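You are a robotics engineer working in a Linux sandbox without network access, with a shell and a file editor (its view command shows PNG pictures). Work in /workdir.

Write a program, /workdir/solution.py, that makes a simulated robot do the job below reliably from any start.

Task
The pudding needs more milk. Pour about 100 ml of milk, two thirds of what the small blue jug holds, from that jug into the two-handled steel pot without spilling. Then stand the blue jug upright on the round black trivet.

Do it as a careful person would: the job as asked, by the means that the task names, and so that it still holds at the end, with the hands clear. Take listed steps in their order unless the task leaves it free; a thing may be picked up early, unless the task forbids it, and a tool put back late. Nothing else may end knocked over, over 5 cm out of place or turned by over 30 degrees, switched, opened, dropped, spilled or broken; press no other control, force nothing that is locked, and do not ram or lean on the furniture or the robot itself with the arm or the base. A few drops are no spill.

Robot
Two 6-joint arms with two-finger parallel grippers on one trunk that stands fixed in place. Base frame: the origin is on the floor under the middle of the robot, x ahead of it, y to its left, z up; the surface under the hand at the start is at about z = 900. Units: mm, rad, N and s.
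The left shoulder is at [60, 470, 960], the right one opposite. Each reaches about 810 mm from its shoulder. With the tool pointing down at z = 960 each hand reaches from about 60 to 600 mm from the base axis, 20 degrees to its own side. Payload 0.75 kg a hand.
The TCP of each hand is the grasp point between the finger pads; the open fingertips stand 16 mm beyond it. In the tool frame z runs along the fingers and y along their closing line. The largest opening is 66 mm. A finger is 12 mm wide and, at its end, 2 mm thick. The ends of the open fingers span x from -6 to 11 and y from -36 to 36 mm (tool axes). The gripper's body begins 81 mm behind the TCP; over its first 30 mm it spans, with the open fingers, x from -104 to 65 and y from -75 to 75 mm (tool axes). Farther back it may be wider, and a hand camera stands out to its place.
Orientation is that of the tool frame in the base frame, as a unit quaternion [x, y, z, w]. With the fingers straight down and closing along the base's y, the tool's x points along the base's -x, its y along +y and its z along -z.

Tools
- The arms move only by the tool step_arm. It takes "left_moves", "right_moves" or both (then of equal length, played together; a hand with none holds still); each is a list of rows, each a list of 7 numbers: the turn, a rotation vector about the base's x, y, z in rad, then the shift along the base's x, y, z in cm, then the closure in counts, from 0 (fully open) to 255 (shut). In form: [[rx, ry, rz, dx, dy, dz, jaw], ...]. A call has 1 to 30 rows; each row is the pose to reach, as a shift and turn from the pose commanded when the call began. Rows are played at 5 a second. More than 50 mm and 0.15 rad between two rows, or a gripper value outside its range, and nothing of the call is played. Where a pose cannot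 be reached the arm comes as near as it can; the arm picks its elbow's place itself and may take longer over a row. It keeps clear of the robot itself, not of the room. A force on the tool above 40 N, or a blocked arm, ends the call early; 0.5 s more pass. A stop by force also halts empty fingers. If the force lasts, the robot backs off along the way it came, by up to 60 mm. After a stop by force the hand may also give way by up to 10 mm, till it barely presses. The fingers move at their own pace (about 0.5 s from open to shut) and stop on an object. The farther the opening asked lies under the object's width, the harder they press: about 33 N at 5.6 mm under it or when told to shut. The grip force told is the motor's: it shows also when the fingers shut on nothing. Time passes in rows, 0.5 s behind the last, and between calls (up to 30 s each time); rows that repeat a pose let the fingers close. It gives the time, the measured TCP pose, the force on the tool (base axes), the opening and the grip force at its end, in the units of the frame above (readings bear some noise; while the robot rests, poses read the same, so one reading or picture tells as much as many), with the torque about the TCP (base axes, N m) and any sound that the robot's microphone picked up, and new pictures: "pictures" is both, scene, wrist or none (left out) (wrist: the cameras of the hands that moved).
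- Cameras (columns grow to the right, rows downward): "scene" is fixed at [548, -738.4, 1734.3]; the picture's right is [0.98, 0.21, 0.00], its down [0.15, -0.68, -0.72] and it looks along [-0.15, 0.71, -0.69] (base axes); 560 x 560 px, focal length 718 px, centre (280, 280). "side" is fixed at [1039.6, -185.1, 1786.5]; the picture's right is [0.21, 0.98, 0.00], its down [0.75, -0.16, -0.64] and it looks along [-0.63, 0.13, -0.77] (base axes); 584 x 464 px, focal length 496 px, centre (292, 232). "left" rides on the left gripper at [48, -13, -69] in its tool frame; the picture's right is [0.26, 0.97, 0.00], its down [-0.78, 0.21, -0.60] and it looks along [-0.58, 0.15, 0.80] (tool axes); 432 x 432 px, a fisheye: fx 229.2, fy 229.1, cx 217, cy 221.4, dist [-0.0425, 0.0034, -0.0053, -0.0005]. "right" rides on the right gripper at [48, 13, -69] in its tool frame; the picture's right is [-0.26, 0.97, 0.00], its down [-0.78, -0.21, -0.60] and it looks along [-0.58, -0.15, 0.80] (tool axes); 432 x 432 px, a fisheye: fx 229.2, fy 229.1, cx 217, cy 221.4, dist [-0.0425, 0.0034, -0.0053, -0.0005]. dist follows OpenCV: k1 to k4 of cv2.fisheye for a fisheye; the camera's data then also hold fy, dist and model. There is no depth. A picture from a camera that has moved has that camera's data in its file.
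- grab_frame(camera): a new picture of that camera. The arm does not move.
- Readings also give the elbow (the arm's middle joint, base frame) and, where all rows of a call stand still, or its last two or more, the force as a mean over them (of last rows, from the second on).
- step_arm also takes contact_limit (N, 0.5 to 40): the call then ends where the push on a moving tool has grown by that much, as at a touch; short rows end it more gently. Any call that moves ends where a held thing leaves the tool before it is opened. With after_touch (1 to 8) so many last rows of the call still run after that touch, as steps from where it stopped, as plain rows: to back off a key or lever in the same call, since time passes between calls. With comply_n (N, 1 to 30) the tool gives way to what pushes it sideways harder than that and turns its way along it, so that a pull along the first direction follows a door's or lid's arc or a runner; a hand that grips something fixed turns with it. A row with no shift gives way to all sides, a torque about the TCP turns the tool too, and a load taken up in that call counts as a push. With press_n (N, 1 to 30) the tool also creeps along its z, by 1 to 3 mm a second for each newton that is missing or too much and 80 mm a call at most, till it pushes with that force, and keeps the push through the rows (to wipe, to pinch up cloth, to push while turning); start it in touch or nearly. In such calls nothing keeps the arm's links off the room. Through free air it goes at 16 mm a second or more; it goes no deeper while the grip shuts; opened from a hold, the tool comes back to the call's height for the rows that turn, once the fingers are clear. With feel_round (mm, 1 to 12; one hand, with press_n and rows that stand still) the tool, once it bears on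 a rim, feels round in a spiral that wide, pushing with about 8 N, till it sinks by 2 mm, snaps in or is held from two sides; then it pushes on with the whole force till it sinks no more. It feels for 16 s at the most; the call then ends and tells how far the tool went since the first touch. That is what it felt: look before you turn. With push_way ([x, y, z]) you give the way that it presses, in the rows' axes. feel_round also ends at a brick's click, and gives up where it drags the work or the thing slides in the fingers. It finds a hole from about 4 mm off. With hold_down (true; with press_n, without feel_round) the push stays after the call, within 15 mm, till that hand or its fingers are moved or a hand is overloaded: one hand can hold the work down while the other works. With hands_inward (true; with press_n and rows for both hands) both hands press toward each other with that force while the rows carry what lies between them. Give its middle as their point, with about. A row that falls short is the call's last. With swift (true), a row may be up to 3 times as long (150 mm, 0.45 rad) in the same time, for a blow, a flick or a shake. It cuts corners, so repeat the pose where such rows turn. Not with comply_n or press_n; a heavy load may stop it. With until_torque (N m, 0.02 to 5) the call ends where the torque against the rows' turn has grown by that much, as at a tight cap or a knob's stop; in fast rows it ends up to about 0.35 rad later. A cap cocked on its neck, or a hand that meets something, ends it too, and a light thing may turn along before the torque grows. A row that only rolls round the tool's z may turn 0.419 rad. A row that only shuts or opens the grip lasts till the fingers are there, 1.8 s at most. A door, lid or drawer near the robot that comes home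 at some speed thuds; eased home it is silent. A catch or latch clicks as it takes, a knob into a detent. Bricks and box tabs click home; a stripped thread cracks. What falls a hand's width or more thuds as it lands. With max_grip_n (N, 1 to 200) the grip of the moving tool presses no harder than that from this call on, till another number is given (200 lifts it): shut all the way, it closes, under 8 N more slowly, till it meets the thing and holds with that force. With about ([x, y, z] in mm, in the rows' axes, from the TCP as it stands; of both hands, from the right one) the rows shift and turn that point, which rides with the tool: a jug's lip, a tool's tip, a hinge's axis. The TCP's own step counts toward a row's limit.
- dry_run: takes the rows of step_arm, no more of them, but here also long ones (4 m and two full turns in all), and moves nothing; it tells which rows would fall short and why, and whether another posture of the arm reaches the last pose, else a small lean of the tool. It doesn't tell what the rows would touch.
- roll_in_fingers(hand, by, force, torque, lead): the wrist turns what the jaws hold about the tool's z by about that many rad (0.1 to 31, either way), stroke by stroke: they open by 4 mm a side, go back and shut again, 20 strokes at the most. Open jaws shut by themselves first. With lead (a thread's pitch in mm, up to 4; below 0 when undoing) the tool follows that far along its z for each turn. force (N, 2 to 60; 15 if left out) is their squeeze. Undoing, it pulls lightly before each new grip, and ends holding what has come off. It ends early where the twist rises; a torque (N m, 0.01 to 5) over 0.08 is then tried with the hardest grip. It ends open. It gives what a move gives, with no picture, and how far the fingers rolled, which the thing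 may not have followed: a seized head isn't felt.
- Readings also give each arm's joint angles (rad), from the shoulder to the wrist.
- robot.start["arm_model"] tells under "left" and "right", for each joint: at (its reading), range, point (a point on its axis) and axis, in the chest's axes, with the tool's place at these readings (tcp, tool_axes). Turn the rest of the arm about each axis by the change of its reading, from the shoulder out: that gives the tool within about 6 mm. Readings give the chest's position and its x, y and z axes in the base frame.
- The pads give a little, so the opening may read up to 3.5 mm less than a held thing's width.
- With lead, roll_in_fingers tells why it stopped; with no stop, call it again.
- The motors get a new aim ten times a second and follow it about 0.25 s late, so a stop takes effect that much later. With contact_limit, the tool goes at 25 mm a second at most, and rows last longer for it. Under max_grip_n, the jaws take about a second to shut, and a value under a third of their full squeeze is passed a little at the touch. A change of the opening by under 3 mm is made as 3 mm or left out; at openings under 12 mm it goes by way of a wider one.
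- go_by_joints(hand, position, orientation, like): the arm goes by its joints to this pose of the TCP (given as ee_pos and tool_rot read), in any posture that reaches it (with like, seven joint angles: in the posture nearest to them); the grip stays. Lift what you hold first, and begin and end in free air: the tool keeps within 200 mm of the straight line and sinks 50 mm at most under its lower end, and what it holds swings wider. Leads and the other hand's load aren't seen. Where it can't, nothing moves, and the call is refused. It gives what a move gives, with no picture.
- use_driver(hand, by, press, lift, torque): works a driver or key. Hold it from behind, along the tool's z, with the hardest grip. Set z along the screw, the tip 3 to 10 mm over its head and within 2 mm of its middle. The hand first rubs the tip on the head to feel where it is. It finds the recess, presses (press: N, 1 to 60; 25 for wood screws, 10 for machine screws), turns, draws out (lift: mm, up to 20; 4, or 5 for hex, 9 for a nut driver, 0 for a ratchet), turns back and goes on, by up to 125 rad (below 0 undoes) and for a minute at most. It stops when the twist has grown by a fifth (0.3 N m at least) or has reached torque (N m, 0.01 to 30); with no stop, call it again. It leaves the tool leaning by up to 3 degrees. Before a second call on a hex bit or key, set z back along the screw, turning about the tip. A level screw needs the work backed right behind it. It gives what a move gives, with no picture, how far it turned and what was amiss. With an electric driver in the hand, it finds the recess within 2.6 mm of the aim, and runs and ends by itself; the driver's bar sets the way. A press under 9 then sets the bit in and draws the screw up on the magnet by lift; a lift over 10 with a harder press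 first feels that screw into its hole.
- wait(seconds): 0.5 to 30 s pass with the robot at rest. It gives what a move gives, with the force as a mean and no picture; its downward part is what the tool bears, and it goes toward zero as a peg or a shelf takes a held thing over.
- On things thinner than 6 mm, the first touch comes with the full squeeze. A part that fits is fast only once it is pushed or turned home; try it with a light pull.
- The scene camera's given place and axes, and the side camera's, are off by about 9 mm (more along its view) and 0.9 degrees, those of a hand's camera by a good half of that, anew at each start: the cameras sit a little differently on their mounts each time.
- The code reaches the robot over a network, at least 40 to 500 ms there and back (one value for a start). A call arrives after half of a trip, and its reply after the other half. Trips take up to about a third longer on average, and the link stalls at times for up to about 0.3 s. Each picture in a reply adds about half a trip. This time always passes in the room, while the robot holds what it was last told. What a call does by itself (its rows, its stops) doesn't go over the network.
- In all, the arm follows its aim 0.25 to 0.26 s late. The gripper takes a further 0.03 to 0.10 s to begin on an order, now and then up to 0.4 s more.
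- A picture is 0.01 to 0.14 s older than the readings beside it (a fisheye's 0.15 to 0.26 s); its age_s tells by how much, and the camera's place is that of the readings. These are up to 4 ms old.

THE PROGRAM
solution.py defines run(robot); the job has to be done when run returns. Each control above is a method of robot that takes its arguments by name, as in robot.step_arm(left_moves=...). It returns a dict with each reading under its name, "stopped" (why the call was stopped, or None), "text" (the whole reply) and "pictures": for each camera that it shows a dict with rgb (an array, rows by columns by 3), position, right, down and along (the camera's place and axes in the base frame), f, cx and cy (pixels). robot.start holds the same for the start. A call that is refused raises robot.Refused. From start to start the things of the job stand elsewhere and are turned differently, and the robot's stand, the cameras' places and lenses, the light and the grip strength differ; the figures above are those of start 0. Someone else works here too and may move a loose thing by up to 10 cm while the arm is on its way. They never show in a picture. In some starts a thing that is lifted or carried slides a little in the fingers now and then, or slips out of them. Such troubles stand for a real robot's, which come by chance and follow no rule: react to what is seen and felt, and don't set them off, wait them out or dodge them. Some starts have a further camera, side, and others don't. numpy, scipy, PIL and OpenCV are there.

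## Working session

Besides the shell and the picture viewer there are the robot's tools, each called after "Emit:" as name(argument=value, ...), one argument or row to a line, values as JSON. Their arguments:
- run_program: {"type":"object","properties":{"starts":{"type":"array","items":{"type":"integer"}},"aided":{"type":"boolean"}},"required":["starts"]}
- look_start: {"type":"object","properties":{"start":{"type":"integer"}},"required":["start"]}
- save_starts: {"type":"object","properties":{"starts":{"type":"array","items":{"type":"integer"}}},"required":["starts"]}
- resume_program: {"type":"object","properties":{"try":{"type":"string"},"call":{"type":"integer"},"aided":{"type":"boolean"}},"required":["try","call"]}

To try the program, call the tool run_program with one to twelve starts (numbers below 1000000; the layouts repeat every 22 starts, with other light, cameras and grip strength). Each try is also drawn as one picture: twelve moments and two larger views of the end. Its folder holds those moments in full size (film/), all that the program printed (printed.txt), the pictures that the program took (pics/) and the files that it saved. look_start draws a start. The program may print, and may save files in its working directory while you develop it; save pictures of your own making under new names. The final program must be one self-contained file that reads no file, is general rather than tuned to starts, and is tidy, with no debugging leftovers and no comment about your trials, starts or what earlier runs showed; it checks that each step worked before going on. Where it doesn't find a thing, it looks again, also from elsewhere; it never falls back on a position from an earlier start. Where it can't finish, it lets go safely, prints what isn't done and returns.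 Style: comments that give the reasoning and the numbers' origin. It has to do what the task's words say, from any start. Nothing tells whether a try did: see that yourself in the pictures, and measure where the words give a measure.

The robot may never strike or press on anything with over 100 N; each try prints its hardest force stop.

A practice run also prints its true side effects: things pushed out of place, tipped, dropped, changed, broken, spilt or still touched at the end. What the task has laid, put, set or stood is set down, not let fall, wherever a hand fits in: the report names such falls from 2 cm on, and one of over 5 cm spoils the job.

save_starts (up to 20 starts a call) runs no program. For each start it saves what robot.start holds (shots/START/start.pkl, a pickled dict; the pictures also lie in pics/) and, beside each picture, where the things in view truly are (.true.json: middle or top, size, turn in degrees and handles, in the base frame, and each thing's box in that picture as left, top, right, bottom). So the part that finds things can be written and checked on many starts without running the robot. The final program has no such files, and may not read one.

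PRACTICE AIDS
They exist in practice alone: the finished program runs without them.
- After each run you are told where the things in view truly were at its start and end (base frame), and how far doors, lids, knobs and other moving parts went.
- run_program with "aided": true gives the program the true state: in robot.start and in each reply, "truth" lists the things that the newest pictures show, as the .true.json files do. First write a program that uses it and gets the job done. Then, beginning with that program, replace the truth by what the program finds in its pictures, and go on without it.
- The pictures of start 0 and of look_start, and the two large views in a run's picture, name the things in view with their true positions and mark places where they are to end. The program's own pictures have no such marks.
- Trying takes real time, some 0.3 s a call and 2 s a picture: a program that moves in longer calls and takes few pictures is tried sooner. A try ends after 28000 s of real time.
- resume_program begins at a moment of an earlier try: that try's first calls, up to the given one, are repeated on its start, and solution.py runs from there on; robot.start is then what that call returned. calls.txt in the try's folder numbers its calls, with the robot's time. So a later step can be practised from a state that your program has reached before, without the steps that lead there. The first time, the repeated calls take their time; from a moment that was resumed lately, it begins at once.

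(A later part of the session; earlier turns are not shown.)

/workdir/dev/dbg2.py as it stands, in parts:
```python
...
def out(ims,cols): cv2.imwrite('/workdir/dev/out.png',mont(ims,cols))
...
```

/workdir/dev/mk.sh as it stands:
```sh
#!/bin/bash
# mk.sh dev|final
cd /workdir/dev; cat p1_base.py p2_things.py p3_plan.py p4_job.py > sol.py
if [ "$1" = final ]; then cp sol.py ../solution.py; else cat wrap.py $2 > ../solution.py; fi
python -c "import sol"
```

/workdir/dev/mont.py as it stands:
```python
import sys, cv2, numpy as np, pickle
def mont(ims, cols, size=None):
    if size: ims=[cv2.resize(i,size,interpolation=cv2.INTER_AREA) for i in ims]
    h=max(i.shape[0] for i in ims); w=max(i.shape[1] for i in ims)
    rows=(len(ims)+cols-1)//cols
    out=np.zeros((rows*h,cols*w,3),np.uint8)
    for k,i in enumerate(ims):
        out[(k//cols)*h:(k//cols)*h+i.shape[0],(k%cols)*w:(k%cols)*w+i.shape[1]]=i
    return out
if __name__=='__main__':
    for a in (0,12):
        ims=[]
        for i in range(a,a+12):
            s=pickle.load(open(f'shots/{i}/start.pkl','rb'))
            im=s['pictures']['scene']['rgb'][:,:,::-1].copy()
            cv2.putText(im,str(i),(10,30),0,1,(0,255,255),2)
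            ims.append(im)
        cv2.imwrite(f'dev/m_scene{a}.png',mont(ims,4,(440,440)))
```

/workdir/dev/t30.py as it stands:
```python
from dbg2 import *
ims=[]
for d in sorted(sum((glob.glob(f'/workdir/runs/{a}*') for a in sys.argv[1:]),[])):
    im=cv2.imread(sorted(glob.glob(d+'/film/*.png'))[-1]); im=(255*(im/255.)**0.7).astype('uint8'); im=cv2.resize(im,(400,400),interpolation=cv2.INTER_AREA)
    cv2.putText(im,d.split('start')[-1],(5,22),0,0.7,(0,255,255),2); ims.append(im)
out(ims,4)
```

Emit:
run_program(
  starts=[164,165,166,167,168,169,170,171,172,173,174,175],
)

```text
start 164: the program ran to its end; ended at 178 s after 93 calls; force stops 0; side effects: none; picture: runs/037_start164/film.png
truly, at the start (base frame, mm): milk jug middle [340.0, 128.0, 950.0], turned -122.0 degrees; steel pot middle [530.0, -20.0, 951.0], turned -90.0 degrees; trivet top [578.0, 297.0, 918.0], turned -59.0 degrees; ramekin middle [597.0, -475.0, 932.0], turned -53.0 degrees; ramekin middle [597.0, -345.0, 932.0], turned -90.0 degrees; ramekin middle [597.0, -605.0, 932.0], turned -16.0 degrees; trivet middle [578.0, 297.0, 909.0], turned -59.0 degrees; wooden tray middle [662.0, -475.0, 931.0], turned -90.0 degrees
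truly, at the end (base frame, mm): milk jug middle [584.0, 285.0, 968.0], turned -32.0 degrees; steel pot middle [530.0, -20.0, 951.0], turned -90.0 degrees; ramekin middle [597.0, -475.0, 932.0], turned -53.0 degrees; ramekin middle [597.0, -345.0, 932.0], turned -90.0 degrees; ramekin middle [597.0, -605.0, 932.0], turned -16.0 degrees; trivet middle [578.0, 297.0, 909.0], turned -59.0 degrees; oven temperature dial middle [535.0, 531.0, 808.0], turned to 0.0 degrees (shut 0.0, open 260.0); front right knob middle [643.0, 617.0, 921.0], turned to 0.0 degrees (shut 0.0, open 160.0); wooden tray middle [662.0, -475.0, 931.0], turned -90.0 degrees
truly, parts that move: top baking drawer unit drawer slides from 0 (shut) to 470 (open) mm: 0 at the start, 0 to 0 on the way, 0 at the end; oven temperature dial turns from 0 (shut) to 260 (open) degrees: 0 at the start, 0 to 0 on the way, 0 at the end; front right knob turns from 0 (shut) to 160 (open) degrees: 0 at the start, 0 to 0 on the way, 0 at the end; second baking drawer unit drawer slides from 0 (shut) to 470 (open) mm: 0 at the start, 0 to 0 on the way, 0 at the end; kitchen scale tare button slides from 0 (shut) to 2 (open) mm: -0 at the start, -0 to -0 on the way, -0 at the end; back right knob turns from 0 (shut) to 160 (open) degrees: 0 at the start, 0 to 0 on the way, 0 at the end; back left knob turns from 0 (shut) to 160 (open) degrees: 0 at the start, 0 to 0 on the way, 0 at the end; front left knob turns from 0 (shut) to 160 (open) degrees: 0 at the start, 0 to 0 on the way, 0 at the end
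Done: about 96 of 100 ml are poured.
Done: the jug stands upright on the trivet.

start 165: the program ran to its end; ended at 545 s after 363 calls; force stops 0; side effects: none; picture: runs/037_start165/film.png
truly, at the start (base frame, mm): milk jug middle [299.0, 29.0, 950.0], turned -82.0 degrees; steel pot middle [528.0, -118.0, 951.0], turned 95.0 degrees; trivet top [544.0, 201.0, 918.0], turned -12.0 degrees; ramekin middle [597.0, -525.0, 932.0], turned -53.0 degrees; ramekin middle [597.0, -395.0, 932.0], turned -90.0 degrees; ramekin middle [597.0, -655.0, 932.0], turned -16.0 degrees; oven temperature dial middle [535.0, 481.0, 808.0], turned to 0.0 degrees (shut 0.0, open 260.0); front right knob middle [643.0, 567.0, 921.0], turned to 0.0 degrees (shut 0.0, open 160.0); trivet middle [544.0, 201.0, 909.0], turned -12.0 degrees; wooden tray middle [662.0, -525.0, 931.0], turned -90.0 degrees; back right knob middle [643.0, 620.0, 921.0], turned to 0.0 degrees (shut 0.0, open 160.0)
truly, at the end (base frame, mm): milk jug middle [529.0, 231.0, 968.0], turned 116.0 degrees; steel pot middle [528.0, -118.0, 951.0], turned 95.0 degrees; trivet top [544.0, 201.0, 918.0], turned -12.0 degrees; ramekin middle [597.0, -525.0, 932.0], turned -53.0 degrees; ramekin middle [597.0, -395.0, 932.0], turned -90.0 degrees; ramekin middle [597.0, -655.0, 932.0], turned -16.0 degrees; oven temperature dial middle [535.0, 481.0, 808.0], turned to 0.0 degrees (shut 0.0, open 260.0); front right knob middle [643.0, 567.0, 921.0], turned to 0.0 degrees (shut 0.0, open 160.0); wooden tray middle [662.0, -525.0, 931.0], turned -90.0 degrees; trivet middle [544.0, 201.0, 909.0], turned -12.0 degrees
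truly, parts that move: oven temperature dial turns from 0 (shut) to 260 (open) degrees: 0 at the start, 0 to 0 on the way, 0 at the end; front right knob turns from 0 (shut) to 160 (open) degrees: 0 at the start, 0 to 0 on the way, 0 at the end; back right knob turns from 0 (shut) to 160 (open) degrees: 0 at the start, 0 to 0 on the way, 0 at the end; top baking drawer unit drawer slides from 0 (shut) to 470 (open) mm: 0 at the start, 0 to 0 on the way, 0 at the end; second baking drawer unit drawer slides from 0 (shut) to 470 (open) mm: 0 at the start, 0 to 0 on the way, 0 at the end; kitchen scale tare button slides from 0 (shut) to 2 (open) mm: -0 at the start, -0 to -0 on the way, -0 at the end; back left knob turns from 0 (shut) to 160 (open) degrees: 0 at the start, 0 to 0 on the way, 0 at the end
Done: about 105 of 100 ml are poured.
Done: the jug stands upright on the trivet.

start 166: the program ran to its end; ended at 446 s after 243 calls; force stops 0; side effects: none; picture: runs/037_start166/film.png
truly, at the start (base frame, mm): milk jug middle [377.0, 150.0, 950.0], turned -86.0 degrees; steel pot middle [532.0, -85.0, 951.0], turned 89.0 degrees; trivet top [605.0, 209.0, 918.0], turned -94.0 degrees; ramekin middle [597.0, -445.0, 932.0], turned -90.0 degrees; ramekin middle [597.0, -575.0, 932.0], turned -53.0 degrees; trivet middle [605.0, 209.0, 909.0], turned -94.0 degrees; ramekin middle [597.0, -705.0, 932.0], turned -16.0 degrees; wooden tray middle [662.0, -575.0, 931.0], turned -90.0 degrees
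truly, at the end (base frame, mm): milk jug middle [620.0, 179.0, 968.0], turned -21.0 degrees; steel pot middle [532.0, -85.0, 951.0], turned 89.0 degrees; trivet top [605.0, 209.0, 918.0], turned -94.0 degrees; ramekin middle [597.0, -445.0, 932.0], turned -90.0 degrees; ramekin middle [597.0, -575.0, 932.0], turned -53.0 degrees; front right knob middle [643.0, 517.0, 921.0], turned to 0.0 degrees (shut 0.0, open 160.0); back right knob middle [643.0, 570.0, 921.0], turned to 0.0 degrees (shut 0.0, open 160.0); oven temperature dial middle [535.0, 431.0, 808.0], turned to 0.0 degrees (shut 0.0, open 260.0)
truly, parts that move: oven temperature dial turns from 0 (shut) to 260 (open) degrees: 0 at the start, 0 to 0 on the way, 0 at the end; top baking drawer unit drawer slides from 0 (shut) to 470 (open) mm: 0 at the start, 0 to 0 on the way, 0 at the end; front right knob turns from 0 (shut) to 160 (open) degrees: 0 at the start, 0 to 0 on the way, 0 at the end; back right knob turns from 0 (shut) to 160 (open) degrees: 0 at the start, 0 to 0 on the way, 0 at the end; back left knob turns from 0 (shut) to 160 (open) degrees: 0 at the start, 0 to 0 on the way, 0 at the end; second baking drawer unit drawer slides from 0 (shut) to 470 (open) mm: 0 at the start, 0 to 0 on the way, 0 at the end; kitchen scale tare button slides from 0 (shut) to 2 (open) mm: -0 at the start, -0 to -0 on the way, -0 at the end; front left knob turns from 0 (shut) to 160 (open) degrees: 0 at the start, 0 to 0 on the way, 0 at the end
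The jug has slid in the fingers and needs a new grip.
Done: about 101 of 100 ml are poured.
Done: the jug stands upright on the trivet.

start 167: the program ran to its end; ended at 436 s after 237 calls; force stops 0; side effects: none; picture: runs/037_start167/film.png
truly, at the start (base frame, mm): milk jug middle [404.0, 173.0, 950.0], turned -144.0 degrees; steel pot middle [580.0, -70.0, 951.0], turned -90.0 degrees; trivet top [642.0, 197.0, 918.0], turned -94.0 degrees; ramekin middle [647.0, -525.0, 932.0], turned -53.0 degrees; ramekin middle [647.0, -395.0, 932.0], turned -90.0 degrees
truly, at the end (base frame, mm): milk jug middle [639.0, 194.0, 968.0], turned -20.0 degrees; steel pot middle [580.0, -70.0, 951.0], turned -90.0 degrees; trivet top [642.0, 197.0, 918.0], turned -94.0 degrees; ramekin middle [647.0, -525.0, 932.0], turned -53.0 degrees; ramekin middle [647.0, -395.0, 932.0], turned -90.0 degrees
truly, parts that move: top baking drawer unit drawer slides from 0 (shut) to 470 (open) mm: 0 at the start, 0 to 0 on the way, 0 at the end; oven temperature dial turns from 0 (shut) to 260 (open) degrees: 0 at the start, 0 to 0 on the way, 0 at the end; second baking drawer unit drawer slides from 0 (shut) to 470 (open) mm: 0 at the start, 0 to 0 on the way, 0 at the end; kitchen scale tare button slides from 0 (shut) to 2 (open) mm: -0 at the start, -0 to -0 on the way, -0 at the end; front right knob turns from 0 (shut) to 160 (open) degrees: 0 at the start, 0 to 0 on the way, 0 at the end; back right knob turns from 0 (shut) to 160 (open) degrees: 0 at the start, 0 to 0 on the way, 0 at the end; back left knob turns from 0 (shut) to 160 (open) degrees: 0 at the start, 0 to 0 on the way, 0 at the end
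Done: about 99 of 100 ml are poured.
Done: the jug stands upright on the trivet.

start 168: the program ran to its end; ended at 323 s after 205 calls; force stops 0; side effects: none; picture: runs/037_start168/film.png
truly, at the start (base frame, mm): milk jug middle [345.0, 129.0, 950.0], turned -84.0 degrees; steel pot middle [530.0, -120.0, 951.0], turned -90.0 degrees; trivet top [556.0, 227.0, 918.0], turned -90.0 degrees; ramekin middle [597.0, -445.0, 932.0], turned -90.0 degrees; ramekin middle [597.0, -575.0, 932.0], turned -53.0 degrees; trivet middle [556.0, 227.0, 909.0], turned -90.0 degrees; ramekin middle [597.0, -705.0, 932.0], turned -16.0 degrees; wooden tray middle [662.0, -575.0, 931.0], turned -90.0 degrees
truly, at the end (base frame, mm): milk jug middle [547.0, 223.0, 968.0], turned 124.0 degrees; steel pot middle [530.0, -120.0, 951.0], turned -90.0 degrees; trivet top [556.0, 227.0, 918.0], turned -90.0 degrees; ramekin middle [597.0, -445.0, 932.0], turned -90.0 degrees; ramekin middle [597.0, -575.0, 932.0], turned -53.0 degrees; front right knob middle [643.0, 517.0, 921.0], turned to 0.0 degrees (shut 0.0, open 160.0); oven temperature dial middle [535.0, 431.0, 808.0], turned to 0.0 degrees (shut 0.0, open 260.0); back right knob middle [643.0, 570.0, 921.0], turned to 0.0 degrees (shut 0.0, open 160.0); trivet middle [556.0, 227.0, 909.0], turned -90.0 degrees
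truly, parts that move: top baking drawer unit drawer slides from 0 (shut) to 470 (open) mm: 0 at the start, 0 to 0 on the way, 0 at the end; oven temperature dial turns from 0 (shut) to 260 (open) degrees: 0 at the start, 0 to 0 on the way, 0 at the end; front right knob turns from 0 (shut) to 160 (open) degrees: 0 at the start, 0 to 0 on the way, 0 at the end; back right knob turns from 0 (shut) to 160 (open) degrees: 0 at the start, 0 to 0 on the way, 0 at the end; second baking drawer unit drawer slides from 0 (shut) to 470 (open) mm: 0 at the start, 0 to 0 on the way, 0 at the end; back left knob turns from 0 (shut) to 160 (open) degrees: 0 at the start, 0 to 0 on the way, 0 at the end; kitchen scale tare button slides from 0 (shut) to 2 (open) mm: -0 at the start, -0 to -0 on the way, -0 at the end
Done: about 95 of 100 ml are poured.
Done: the jug stands upright on the trivet.

start 169: the program ran to its end; ended at 178 s after 102 calls; force stops 0; side effects: none; picture: runs/037_start169/film.png
truly, at the start (base frame, mm): milk jug middle [370.0, 233.0, 950.0], turned -103.0 degrees; steel pot middle [530.0, -20.0, 951.0], turned -90.0 degrees; trivet top [598.0, 275.0, 918.0], turned 97.0 degrees; ramekin middle [597.0, -475.0, 932.0], turned -53.0 degrees; ramekin middle [597.0, -345.0, 932.0], turned -90.0 degrees; ramekin middle [597.0, -605.0, 932.0], turned -16.0 degrees; trivet middle [598.0, 275.0, 909.0], turned 97.0 degrees; wooden tray middle [662.0, -475.0, 931.0], turned -90.0 degrees
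truly, at the end (base frame, mm): milk jug middle [613.0, 232.0, 968.0], turned -31.0 degrees; steel pot middle [530.0, -20.0, 951.0], turned -90.0 degrees; trivet top [598.0, 275.0, 918.0], turned 97.0 degrees; ramekin middle [597.0, -475.0, 932.0], turned -53.0 degrees; ramekin middle [597.0, -345.0, 932.0], turned -90.0 degrees; ramekin middle [597.0, -605.0, 932.0], turned -16.0 degrees; trivet middle [598.0, 275.0, 909.0], turned 97.0 degrees; front right knob middle [643.0, 617.0, 921.0], turned to 0.0 degrees (shut 0.0, open 160.0); wooden tray middle [662.0, -475.0, 931.0], turned -90.0 degrees
truly, parts that move: top baking drawer unit drawer slides from 0 (shut) to 470 (open) mm: 0 at the start, 0 to 0 on the way, 0 at the end; oven temperature dial turns from 0 (shut) to 260 (open) degrees: 0 at the start, 0 to 0 on the way, 0 at the end; front right knob turns from 0 (shut) to 160 (open) degrees: 0 at the start, 0 to 0 on the way, 0 at the end; second baking drawer unit drawer slides from 0 (shut) to 470 (open) mm: 0 at the start, 0 to 0 on the way, 0 at the end; kitchen scale tare button slides from 0 (shut) to 2 (open) mm: -0 at the start, -0 to -0 on the way, -0 at the end; back right knob turns from 0 (shut) to 160 (open) degrees: 0 at the start, 0 to 0 on the way, 0 at the end
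Done: about 93 of 100 ml are poured.
Done: the jug stands upright on the trivet.

start 170: the program ran to its end; ended at 352 s after 203 calls; force stops 0; side effects: none; picture: runs/037_start170/film.png
truly, at the start (base frame, mm): milk jug middle [306.0, 164.0, 950.0], turned -72.0 degrees; steel pot middle [522.0, -106.0, 951.0], turned -89.0 degrees; trivet top [512.0, 241.0, 918.0], turned -101.0 degrees; trivet middle [512.0, 241.0, 909.0], turned -101.0 degrees; ramekin middle [597.0, -525.0, 932.0], turned -53.0 degrees; ramekin middle [597.0, -395.0, 932.0], turned -90.0 degrees; ramekin middle [597.0, -655.0, 932.0], turned -16.0 degrees; wooden tray middle [662.0, -525.0, 931.0], turned -90.0 degrees
truly, at the end (base frame, mm): milk jug middle [513.0, 233.0, 968.0], turned -49.0 degrees; steel pot middle [522.0, -106.0, 951.0], turned -89.0 degrees; trivet top [512.0, 241.0, 918.0], turned -101.0 degrees; ramekin middle [597.0, -525.0, 932.0], turned -53.0 degrees; ramekin middle [597.0, -395.0, 932.0], turned -90.0 degrees; trivet middle [512.0, 241.0, 909.0], turned -101.0 degrees; ramekin middle [597.0, -655.0, 932.0], turned -16.0 degrees; oven temperature dial middle [535.0, 481.0, 808.0], turned to 0.0 degrees (shut 0.0, open 260.0); front right knob middle [643.0, 567.0, 921.0], turned to 0.0 degrees (shut 0.0, open 160.0); back right knob middle [643.0, 620.0, 921.0], turned to 0.0 degrees (shut 0.0, open 160.0)
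truly, parts that move: top baking drawer unit drawer slides from 0 (shut) to 470 (open) mm: 0 at the start, 0 to 0 on the way, 0 at the end; oven temperature dial turns from 0 (shut) to 260 (open) degrees: 0 at the start, 0 to 0 on the way, 0 at the end; front right knob turns from 0 (shut) to 160 (open) degrees: 0 at the start, 0 to 0 on the way, 0 at the end; back right knob turns from 0 (shut) to 160 (open) degrees: 0 at the start, 0 to 0 on the way, 0 at the end; second baking drawer unit drawer slides from 0 (shut) to 470 (open) mm: 0 at the start, 0 to 0 on the way, 0 at the end; kitchen scale tare button slides from 0 (shut) to 2 (open) mm: -0 at the start, -0 to -0 on the way, -0 at the end; back left knob turns from 0 (shut) to 160 (open) degrees: 0 at the start, 0 to 0 on the way, 0 at the end
Done: about 104 of 100 ml are poured.
Done: the jug stands upright on the trivet.

start 171: the program ran to its end; ended at 370 s after 202 calls; force stops 0; side effects: none; picture: runs/037_start171/film.png
truly, at the start (base frame, mm): milk jug middle [353.0, 198.0, 950.0], turned 34.0 degrees; steel pot middle [530.0, -70.0, 951.0], turned -90.0 degrees; trivet top [591.0, 221.0, 918.0], turned -61.0 degrees; ramekin middle [597.0, -525.0, 932.0], turned -53.0 degrees; ramekin middle [597.0, -395.0, 932.0], turned -90.0 degrees; ramekin middle [597.0, -655.0, 932.0], turned -16.0 degrees; trivet middle [591.0, 221.0, 909.0], turned -61.0 degrees; wooden tray middle [662.0, -525.0, 931.0], turned -90.0 degrees
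truly, at the end (base frame, mm): milk jug middle [592.0, 212.0, 968.0], turned -29.0 degrees; steel pot middle [530.0, -70.0, 951.0], turned -90.0 degrees; trivet top [591.0, 221.0, 918.0], turned -61.0 degrees; ramekin middle [597.0, -525.0, 932.0], turned -53.0 degrees; ramekin middle [597.0, -395.0, 932.0], turned -90.0 degrees; ramekin middle [597.0, -655.0, 932.0], turned -16.0 degrees; wooden tray middle [662.0, -525.0, 931.0], turned -90.0 degrees
truly, parts that move: top baking drawer unit drawer slides from 0 (shut) to 470 (open) mm: 0 at the start, 0 to 0 on the way, 0 at the end; oven temperature dial turns from 0 (shut) to 260 (open) degrees: 0 at the start, 0 to 0 on the way, 0 at the end; front right knob turns from 0 (shut) to 160 (open) degrees: 0 at the start, 0 to 0 on the way, 0 at the end; back right knob turns from 0 (shut) to 160 (open) degrees: 0 at the start, 0 to 0 on the way, 0 at the end; second baking drawer unit drawer slides from 0 (shut) to 470 (open) mm: 0 at the start, 0 to 0 on the way, 0 at the end; kitchen scale tare button slides from 0 (shut) to 2 (open) mm: -0 at the start, -0 to -0 on the way, -0 at the end
Done: about 102 of 100 ml are poured.
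Done: the jug stands upright on the trivet.

start 172: the program ran to its end; ended at 247 s after 142 calls; force stops 0; side effects: none; picture: runs/037_start172/film.png
truly, at the start (base frame, mm): milk jug middle [370.0, 75.0, 950.0], turned -128.0 degrees; steel pot middle [580.0, -20.0, 951.0], turned -90.0 degrees; trivet top [657.0, 282.0, 918.0], turned 102.0 degrees; ramekin middle [647.0, -475.0, 932.0], turned -53.0 degrees; ramekin middle [647.0, -345.0, 932.0], turned -90.0 degrees; ramekin middle [647.0, -605.0, 932.0], turned -16.0 degrees
truly, at the end (base frame, mm): milk jug middle [676.0, 257.0, 968.0], turned -18.0 degrees; steel pot middle [580.0, -20.0, 951.0], turned -90.0 degrees; trivet top [657.0, 282.0, 918.0], turned 102.0 degrees; ramekin middle [647.0, -475.0, 932.0], turned -53.0 degrees; ramekin middle [647.0, -345.0, 932.0], turned -90.0 degrees; ramekin middle [647.0, -605.0, 932.0], turned -16.0 degrees
truly, parts that move: top baking drawer unit drawer slides from 0 (shut) to 470 (open) mm: 0 at the start, 0 to 0 on the way, 0 at the end; second baking drawer unit drawer slides from 0 (shut) to 470 (open) mm: 0 at the start, 0 to 0 on the way, 0 at the end; kitchen scale tare button slides from 0 (shut) to 2 (open) mm: -0 at the start, -0 to -0 on the way, -0 at the end; front right knob turns from 0 (shut) to 160 (open) degrees: 0 at the start, 0 to 0 on the way, 0 at the end; back right knob turns from 0 (shut) to 160 (open) degrees: 0 at the start, 0 to 0 on the way, 0 at the end; oven temperature dial turns from 0 (shut) to 260 (open) degrees: 0 at the start, 0 to 0 on the way, 0 at the end
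Done: about 94 of 100 ml are poured.
Done: the jug stands upright on the trivet.

start 173: the program ran to its end; ended at 365 s after 202 calls; force stops 0; side effects: none; picture: runs/037_start173/film.png
truly, at the start (base frame, mm): milk jug middle [289.0, 269.0, 950.0], turned 85.0 degrees; steel pot middle [530.0, -70.0, 951.0], turned -90.0 degrees; trivet top [537.0, 268.0, 918.0], turned -102.0 degrees; ramekin middle [597.0, -525.0, 932.0], turned -53.0 degrees; ramekin middle [597.0, -395.0, 932.0], turned -90.0 degrees; trivet middle [537.0, 268.0, 909.0], turned -102.0 degrees; ramekin middle [597.0, -655.0, 932.0], turned -16.0 degrees; wooden tray middle [662.0, -525.0, 931.0], turned -90.0 degrees
truly, at the end (base frame, mm): milk jug middle [540.0, 261.0, 968.0], turned 92.0 degrees; steel pot middle [530.0, -70.0, 951.0], turned -90.0 degrees; trivet top [537.0, 268.0, 918.0], turned -102.0 degrees; ramekin middle [597.0, -525.0, 932.0], turned -53.0 degrees; ramekin middle [597.0, -395.0, 932.0], turned -90.0 degrees; trivet middle [537.0, 268.0, 909.0], turned -102.0 degrees; ramekin middle [597.0, -655.0, 932.0], turned -16.0 degrees; front right knob middle [643.0, 567.0, 921.0], turned to 0.0 degrees (shut 0.0, open 160.0); back right knob middle [643.0, 620.0, 921.0], turned to 0.0 degrees (shut 0.0, open 160.0)
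truly, parts that move: oven temperature dial turns from 0 (shut) to 260 (open) degrees: 0 at the start, 0 to 0 on the way, 0 at the end; front right knob turns from 0 (shut) to 160 (open) degrees: 0 at the start, 0 to 0 on the way, 0 at the end; back right knob turns from 0 (shut) to 160 (open) degrees: 0 at the start, 0 to 0 on the way, 0 at the end; top baking drawer unit drawer slides from 0 (shut) to 470 (open) mm: 0 at the start, 0 to 0 on the way, 0 at the end; second baking drawer unit drawer slides from 0 (shut) to 470 (open) mm: 0 at the start, 0 to 0 on the way, 0 at the end; kitchen scale tare button slides from 0 (shut) to 2 (open) mm: -0 at the start, -0 to -0 on the way, -0 at the end
Done: about 98 of 100 ml are poured.
Done: the jug stands upright on the trivet.

start 174: the program ran to its end; ended at 357 s after 225 calls; force stops 0; side effects: none; picture: runs/037_start174/film.png
truly, at the start (base frame, mm): milk jug middle [366.0, 143.0, 950.0], turned 130.0 degrees; steel pot middle [530.0, -120.0, 951.0], turned -90.0 degrees; trivet top [596.0, 197.0, 918.0], turned 156.0 degrees; ramekin middle [597.0, -445.0, 932.0], turned -90.0 degrees; ramekin middle [597.0, -575.0, 932.0], turned -53.0 degrees; front right knob middle [643.0, 517.0, 921.0], turned to 0.0 degrees (shut 0.0, open 160.0); oven temperature dial middle [535.0, 431.0, 808.0], turned to 0.0 degrees (shut 0.0, open 260.0); back right knob middle [643.0, 570.0, 921.0], turned to 0.0 degrees (shut 0.0, open 160.0); back left knob middle [643.0, 623.0, 921.0], turned to 0.0 degrees (shut 0.0, open 160.0); ramekin middle [597.0, -705.0, 932.0], turned -16.0 degrees; wooden tray middle [662.0, -575.0, 931.0], turned -90.0 degrees
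truly, at the end (base frame, mm): milk jug middle [590.0, 207.0, 968.0], turned -21.0 degrees; steel pot middle [530.0, -120.0, 951.0], turned -90.0 degrees; trivet top [596.0, 197.0, 918.0], turned 156.0 degrees; ramekin middle [597.0, -445.0, 932.0], turned -90.0 degrees; ramekin middle [597.0, -575.0, 932.0], turned -53.0 degrees; front right knob middle [643.0, 517.0, 921.0], turned to 0.0 degrees (shut 0.0, open 160.0); oven temperature dial middle [535.0, 431.0, 808.0], turned to 0.0 degrees (shut 0.0, open 260.0); back right knob middle [643.0, 570.0, 921.0], turned to 0.0 degrees (shut 0.0, open 160.0)
truly, parts that move: front right knob turns from 0 (shut) to 160 (open) degrees: 0 at the start, 0 to 0 on the way, 0 at the end; oven temperature dial turns from 0 (shut) to 260 (open) degrees: 0 at the start, 0 to 0 on the way, 0 at the end; back right knob turns from 0 (shut) to 160 (open) degrees: 0 at the start, 0 to 0 on the way, 0 at the end; back left knob turns from 0 (shut) to 160 (open) degrees: 0 at the start, 0 to 0 on the way, 0 at the end; top baking drawer unit drawer slides from 0 (shut) to 470 (open) mm: 0 at the start, 0 to 0 on the way, 0 at the end; second baking drawer unit drawer slides from 0 (shut) to 470 (open) mm: 0 at the start, 0 to 0 on the way, 0 at the end; kitchen scale tare button slides from 0 (shut) to 2 (open) mm: -0 at the start, -0 to -0 on the way, -0 at the end; front left knob turns from 0 (shut) to 160 (open) degrees: 0 at the start, 0 to 0 on the way, 0 at the end
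The jug has slid in the fingers and needs a new grip.
Done: about 106 of 100 ml are poured.
Done: the jug stands upright on the trivet.

start 175: the program ran to its end; ended at 389 s after 240 calls; force stops 0; side effects: none; picture: runs/037_start175/film.png
truly, at the start (base frame, mm): milk jug middle [342.0, 76.0, 950.0], turned -74.0 degrees; steel pot middle [530.0, -70.0, 951.0], turned -90.0 degrees; trivet top [588.0, 245.0, 918.0], turned 24.0 degrees; ramekin middle [597.0, -525.0, 932.0], turned -53.0 degrees; ramekin middle [597.0, -395.0, 932.0], turned -90.0 degrees; trivet middle [588.0, 245.0, 909.0], turned 24.0 degrees; ramekin middle [597.0, -655.0, 932.0], turned -16.0 degrees; wooden tray middle [662.0, -525.0, 931.0], turned -90.0 degrees
truly, at the end (base frame, mm): milk jug middle [609.0, 223.0, 968.0], turned -1.0 degrees; steel pot middle [530.0, -70.0, 951.0], turned -90.0 degrees; trivet top [588.0, 245.0, 918.0], turned 24.0 degrees; ramekin middle [597.0, -525.0, 932.0], turned -53.0 degrees; ramekin middle [597.0, -395.0, 932.0], turned -90.0 degrees; ramekin middle [597.0, -655.0, 932.0], turned -16.0 degrees; front right knob middle [643.0, 567.0, 921.0], turned to 0.0 degrees (shut 0.0, open 160.0); trivet middle [588.0, 245.0, 909.0], turned 24.0 degrees; back right knob middle [643.0, 620.0, 921.0], turned to 0.0 degrees (shut 0.0, open 160.0)
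truly, parts that move: top baking drawer unit drawer slides from 0 (shut) to 470 (open) mm: 0 at the start, 0 to 0 on the way, 0 at the end; oven temperature dial turns from 0 (shut) to 260 (open) degrees: 0 at the start, 0 to 0 on the way, 0 at the end; front right knob turns from 0 (shut) to 160 (open) degrees: 0 at the start, 0 to 0 on the way, 0 at the end; back right knob turns from 0 (shut) to 160 (open) degrees: 0 at the start, 0 to 0 on the way, 0 at the end; second baking drawer unit drawer slides from 0 (shut) to 470 (open) mm: 0 at the start, 0 to 0 on the way, 0 at the end; kitchen scale tare button slides from 0 (shut) to 2 (open) mm: -0 at the start, -0 to -0 on the way, -0 at the end; back left knob turns from 0 (shut) to 160 (open) degrees: 0 at the start, 0 to 0 on the way, 0 at the end; front left knob turns from 0 (shut) to 160 (open) degrees: 0 at the start, 0 to 0 on the way, 0 at the end
The jug has slid in the fingers and needs a new grip.
Done: about 100 of 100 ml are poured.
Done: the jug stands upright on the trivet.
```

```bash
cd /workdir/dev; sed -i 's/im=cv2.resize(im,(400,400),interpolation=cv2.INTER_AREA)/w=im.shape[0]; im=im[:,(im.shape[1]-w)\/\/2:][:,:w]; im=cv2.resize(im,(400,400),interpolation=cv2.INTER_AREA)/' t30.py; python t30.py 037; cp out.png out2.png; python t29.py 037
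```

```text
037_start164 [('003', 150), ('099', 49), ('103', 53)]
037_start165 [('004', 153), ('068', 127), ('113', 126), ('151', 112), ('199', 150), ('248', 112), ('334', 48)]
037_start166 [('003', 152), ('120', 135), ('216', 51), ('221', None)]
037_start167 [('003', 152), ('170', 53), ('174', 54)]
037_start168 [('003', 154), ('170', 59), ('225', None)]
037_start169 [('003', None), ('006', 151), ('110', None), ('114', 58)]
037_start170 [('003', 154), ('171', 50), ('221', 55)]
037_start171 [('003', 152), ('015', 149), ('168', 50), ('173', None), ('221', None)]
037_start172 [('003', 150), ('061', 152), ('158', 55)]
037_start173 [('003', None), ('006', 152), ('017', 147), ('168', 54)]
037_start174 [('003', 162), ('162', 56), ('208', 67), ('246', None)]
037_start175 [('003', 148), ('057', 146), ('205', 48), ('263', None)]
```

View /workdir/dev/out2.png

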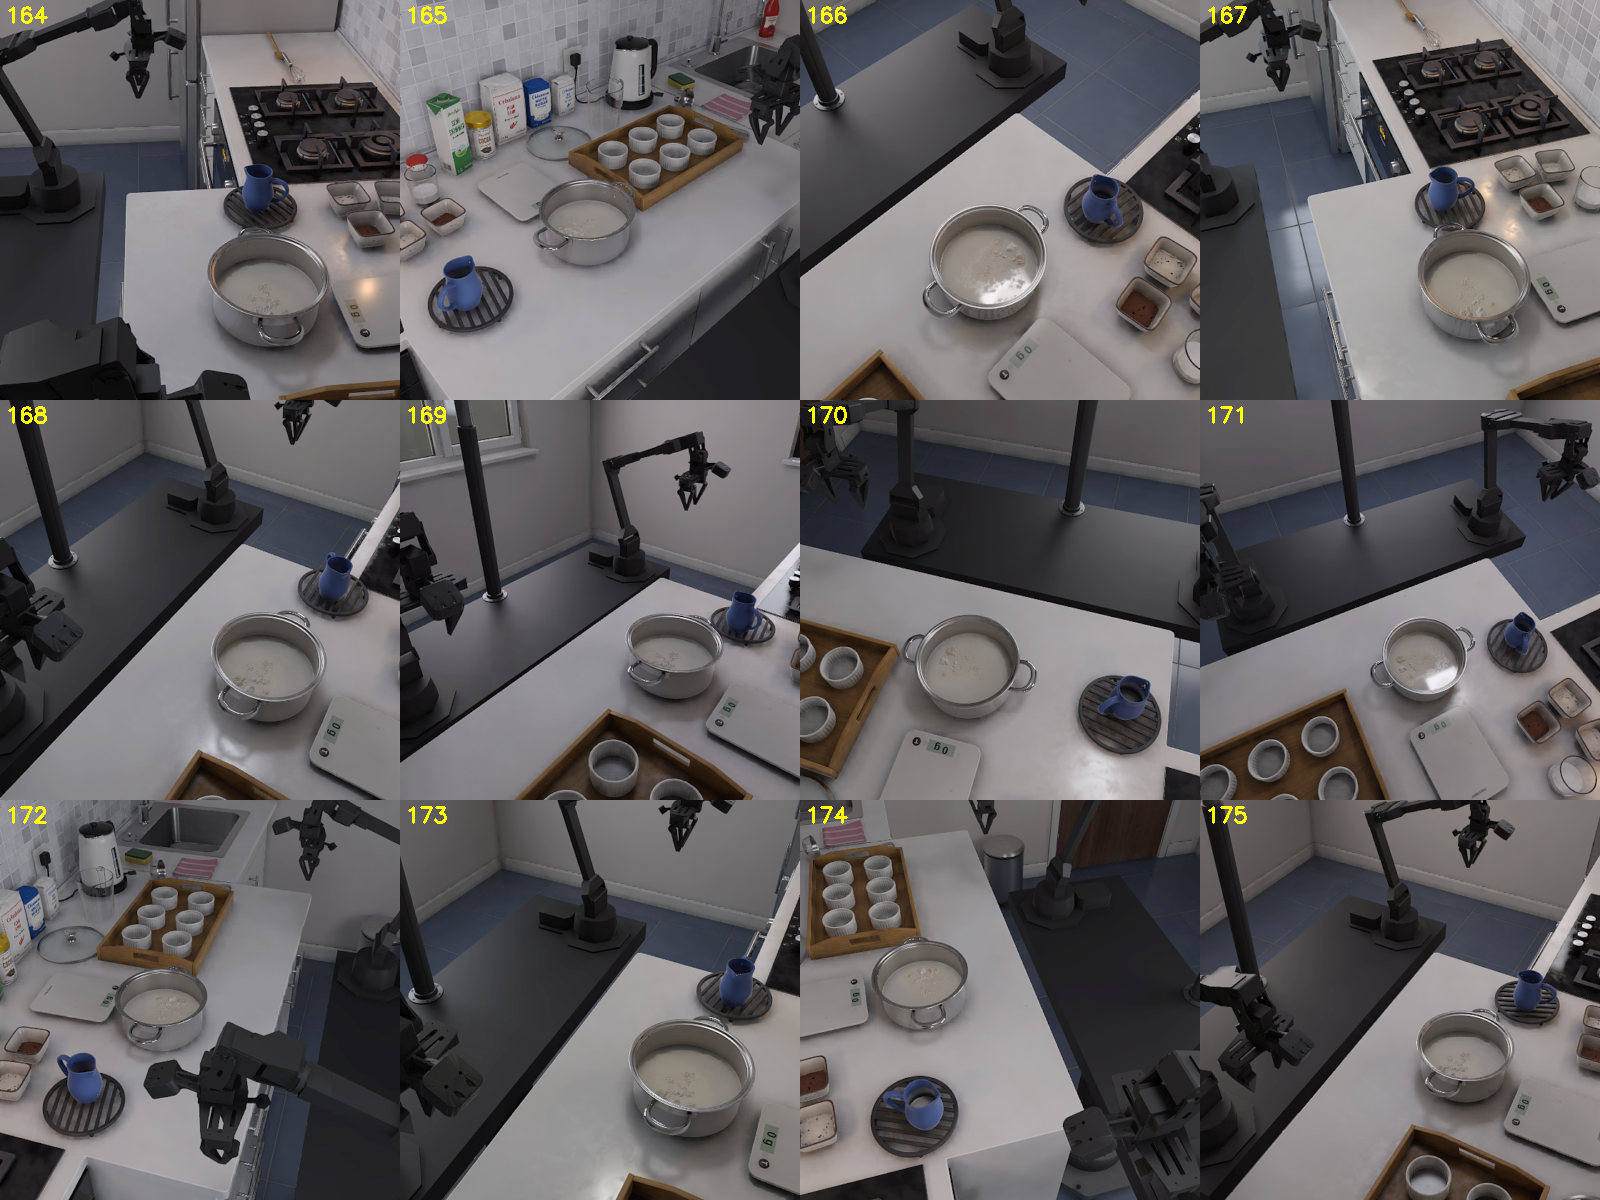

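View /workdir/dev/out.png

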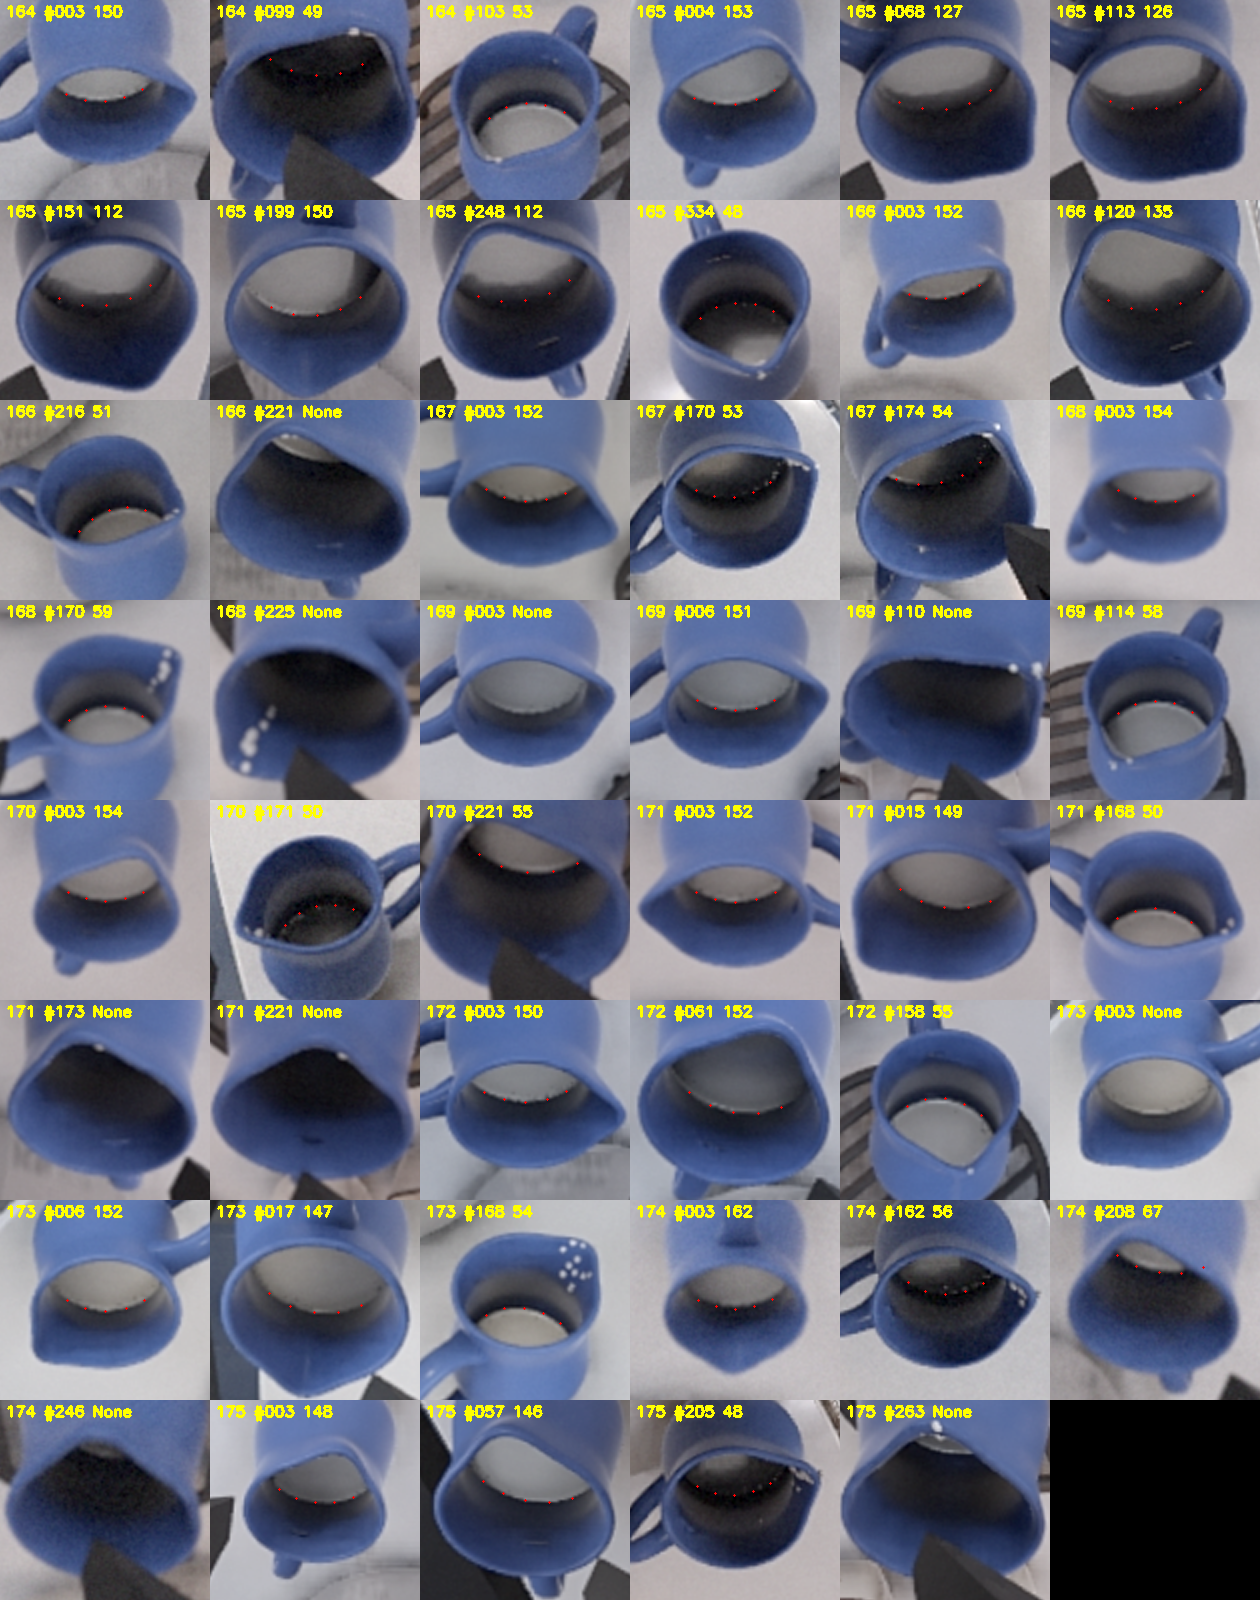

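```bash
cd /workdir/dev; cat > t41.py <<'EOF'
from dbg2 import *
fs=sorted(glob.glob(f'/workdir/runs/{sys.argv[1]}/pics/*_scene.png'))
print(len(fs)); ims=[]
for f in fs[:28]:
    im=cv2.imread(f); im=(255*(im/255.)**0.7).astype('uint8'); im=cv2.resize(im,(260,260),interpolation=cv2.INTER_AREA); cv2.putText(im,f.split('/')[-1][:3],(5,22),0,0.7,(0,255,255),2); ims.append(im)
out(ims,7)
EOF
python t41.py 037_start165; ./mk.sh dev; for d in ../runs/*_start121 ../runs/*_start143 ../runs/*_start33; do echo $d $(wc -l < $d/calls.txt); done
```

```text
38
../runs/024_start121 274
../runs/028_start143 193
../runs/022_start33 254
../runs/023_start33 287
```

View /workdir/dev/out.png

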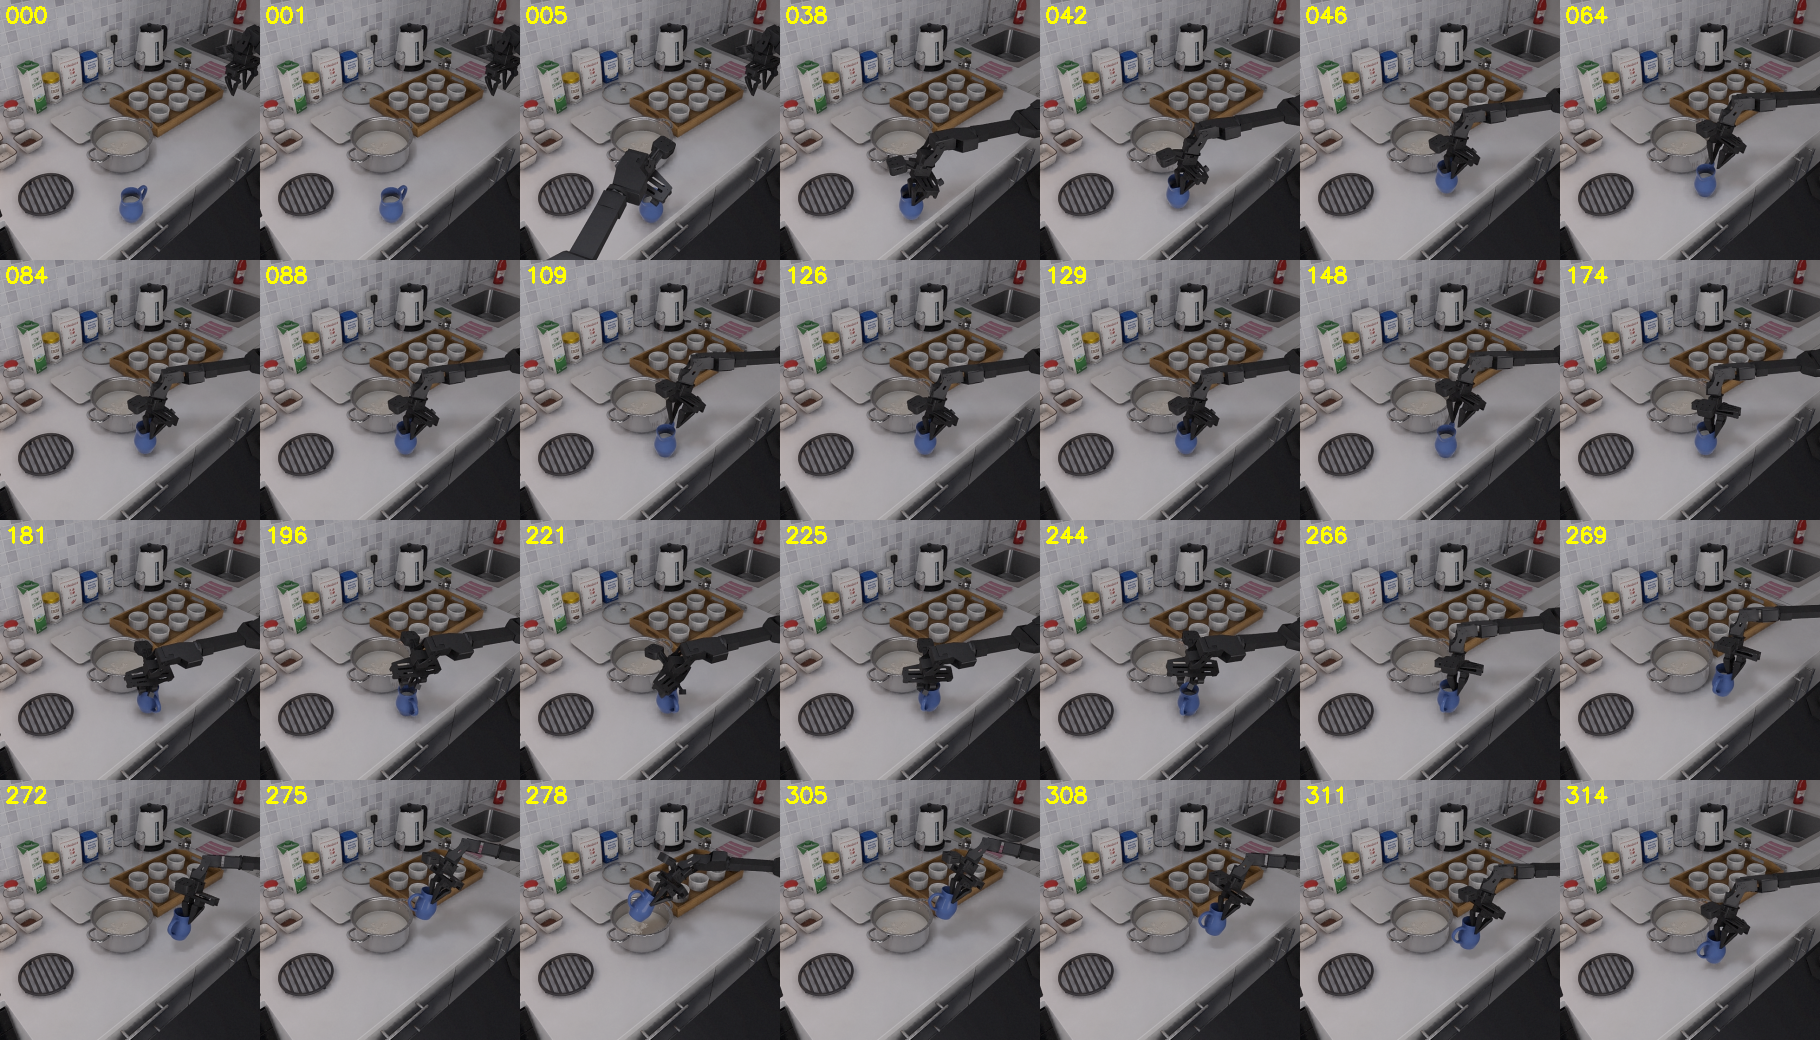

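Emit:
run_program(
  starts=[165],
)

```text
start 165: the program ran to its end; ended at 571 s after 397 calls; force stops 0; side effects: none; picture: runs/038_start165/film.png
truly, at the start (base frame, mm): milk jug middle [299.0, 29.0, 950.0], turned -82.0 degrees; steel pot middle [528.0, -118.0, 951.0], turned 95.0 degrees; trivet top [544.0, 201.0, 918.0], turned -12.0 degrees; ramekin middle [597.0, -525.0, 932.0], turned -53.0 degrees; ramekin middle [597.0, -395.0, 932.0], turned -90.0 degrees; ramekin middle [597.0, -655.0, 932.0], turned -16.0 degrees; oven temperature dial middle [535.0, 481.0, 808.0], turned to 0.0 degrees (shut 0.0, open 260.0); front right knob middle [643.0, 567.0, 921.0], turned to 0.0 degrees (shut 0.0, open 160.0); trivet middle [544.0, 201.0, 909.0], turned -12.0 degrees; wooden tray middle [662.0, -525.0, 931.0], turned -90.0 degrees; back right knob middle [643.0, 620.0, 921.0], turned to 0.0 degrees (shut 0.0, open 160.0)
truly, at the end (base frame, mm): milk jug middle [546.0, 224.0, 968.0], turned 116.0 degrees; steel pot middle [528.0, -118.0, 951.0], turned 95.0 degrees; trivet top [544.0, 201.0, 918.0], turned -12.0 degrees; ramekin middle [597.0, -525.0, 932.0], turned -53.0 degrees; ramekin middle [597.0, -395.0, 932.0], turned -90.0 degrees; oven temperature dial middle [535.0, 481.0, 808.0], turned to 0.0 degrees (shut 0.0, open 260.0); ramekin middle [597.0, -655.0, 932.0], turned -16.0 degrees; front right knob middle [643.0, 567.0, 921.0], turned to 0.0 degrees (shut 0.0, open 160.0); trivet middle [544.0, 201.0, 909.0], turned -12.0 degrees
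truly, parts that move: oven temperature dial turns from 0 (shut) to 260 (open) degrees: 0 at the start, 0 to 0 on the way, 0 at the end; front right knob turns from 0 (shut) to 160 (open) degrees: 0 at the start, 0 to 0 on the way, 0 at the end; back right knob turns from 0 (shut) to 160 (open) degrees: 0 at the start, 0 to 0 on the way, 0 at the end; top baking drawer unit drawer slides from 0 (shut) to 470 (open) mm: 0 at the start, 0 to 0 on the way, 0 at the end; second baking drawer unit drawer slides from 0 (shut) to 470 (open) mm: 0 at the start, 0 to 0 on the way, 0 at the end; kitchen scale tare button slides from 0 (shut) to 2 (open) mm: -0 at the start, -0 to -0 on the way, -0 at the end; back left knob turns from 0 (shut) to 160 (open) degrees: 0 at the start, 0 to 0 on the way, 0 at the end
Done: about 105 of 100 ml are poured.
Done: the jug stands upright on the trivet.
```

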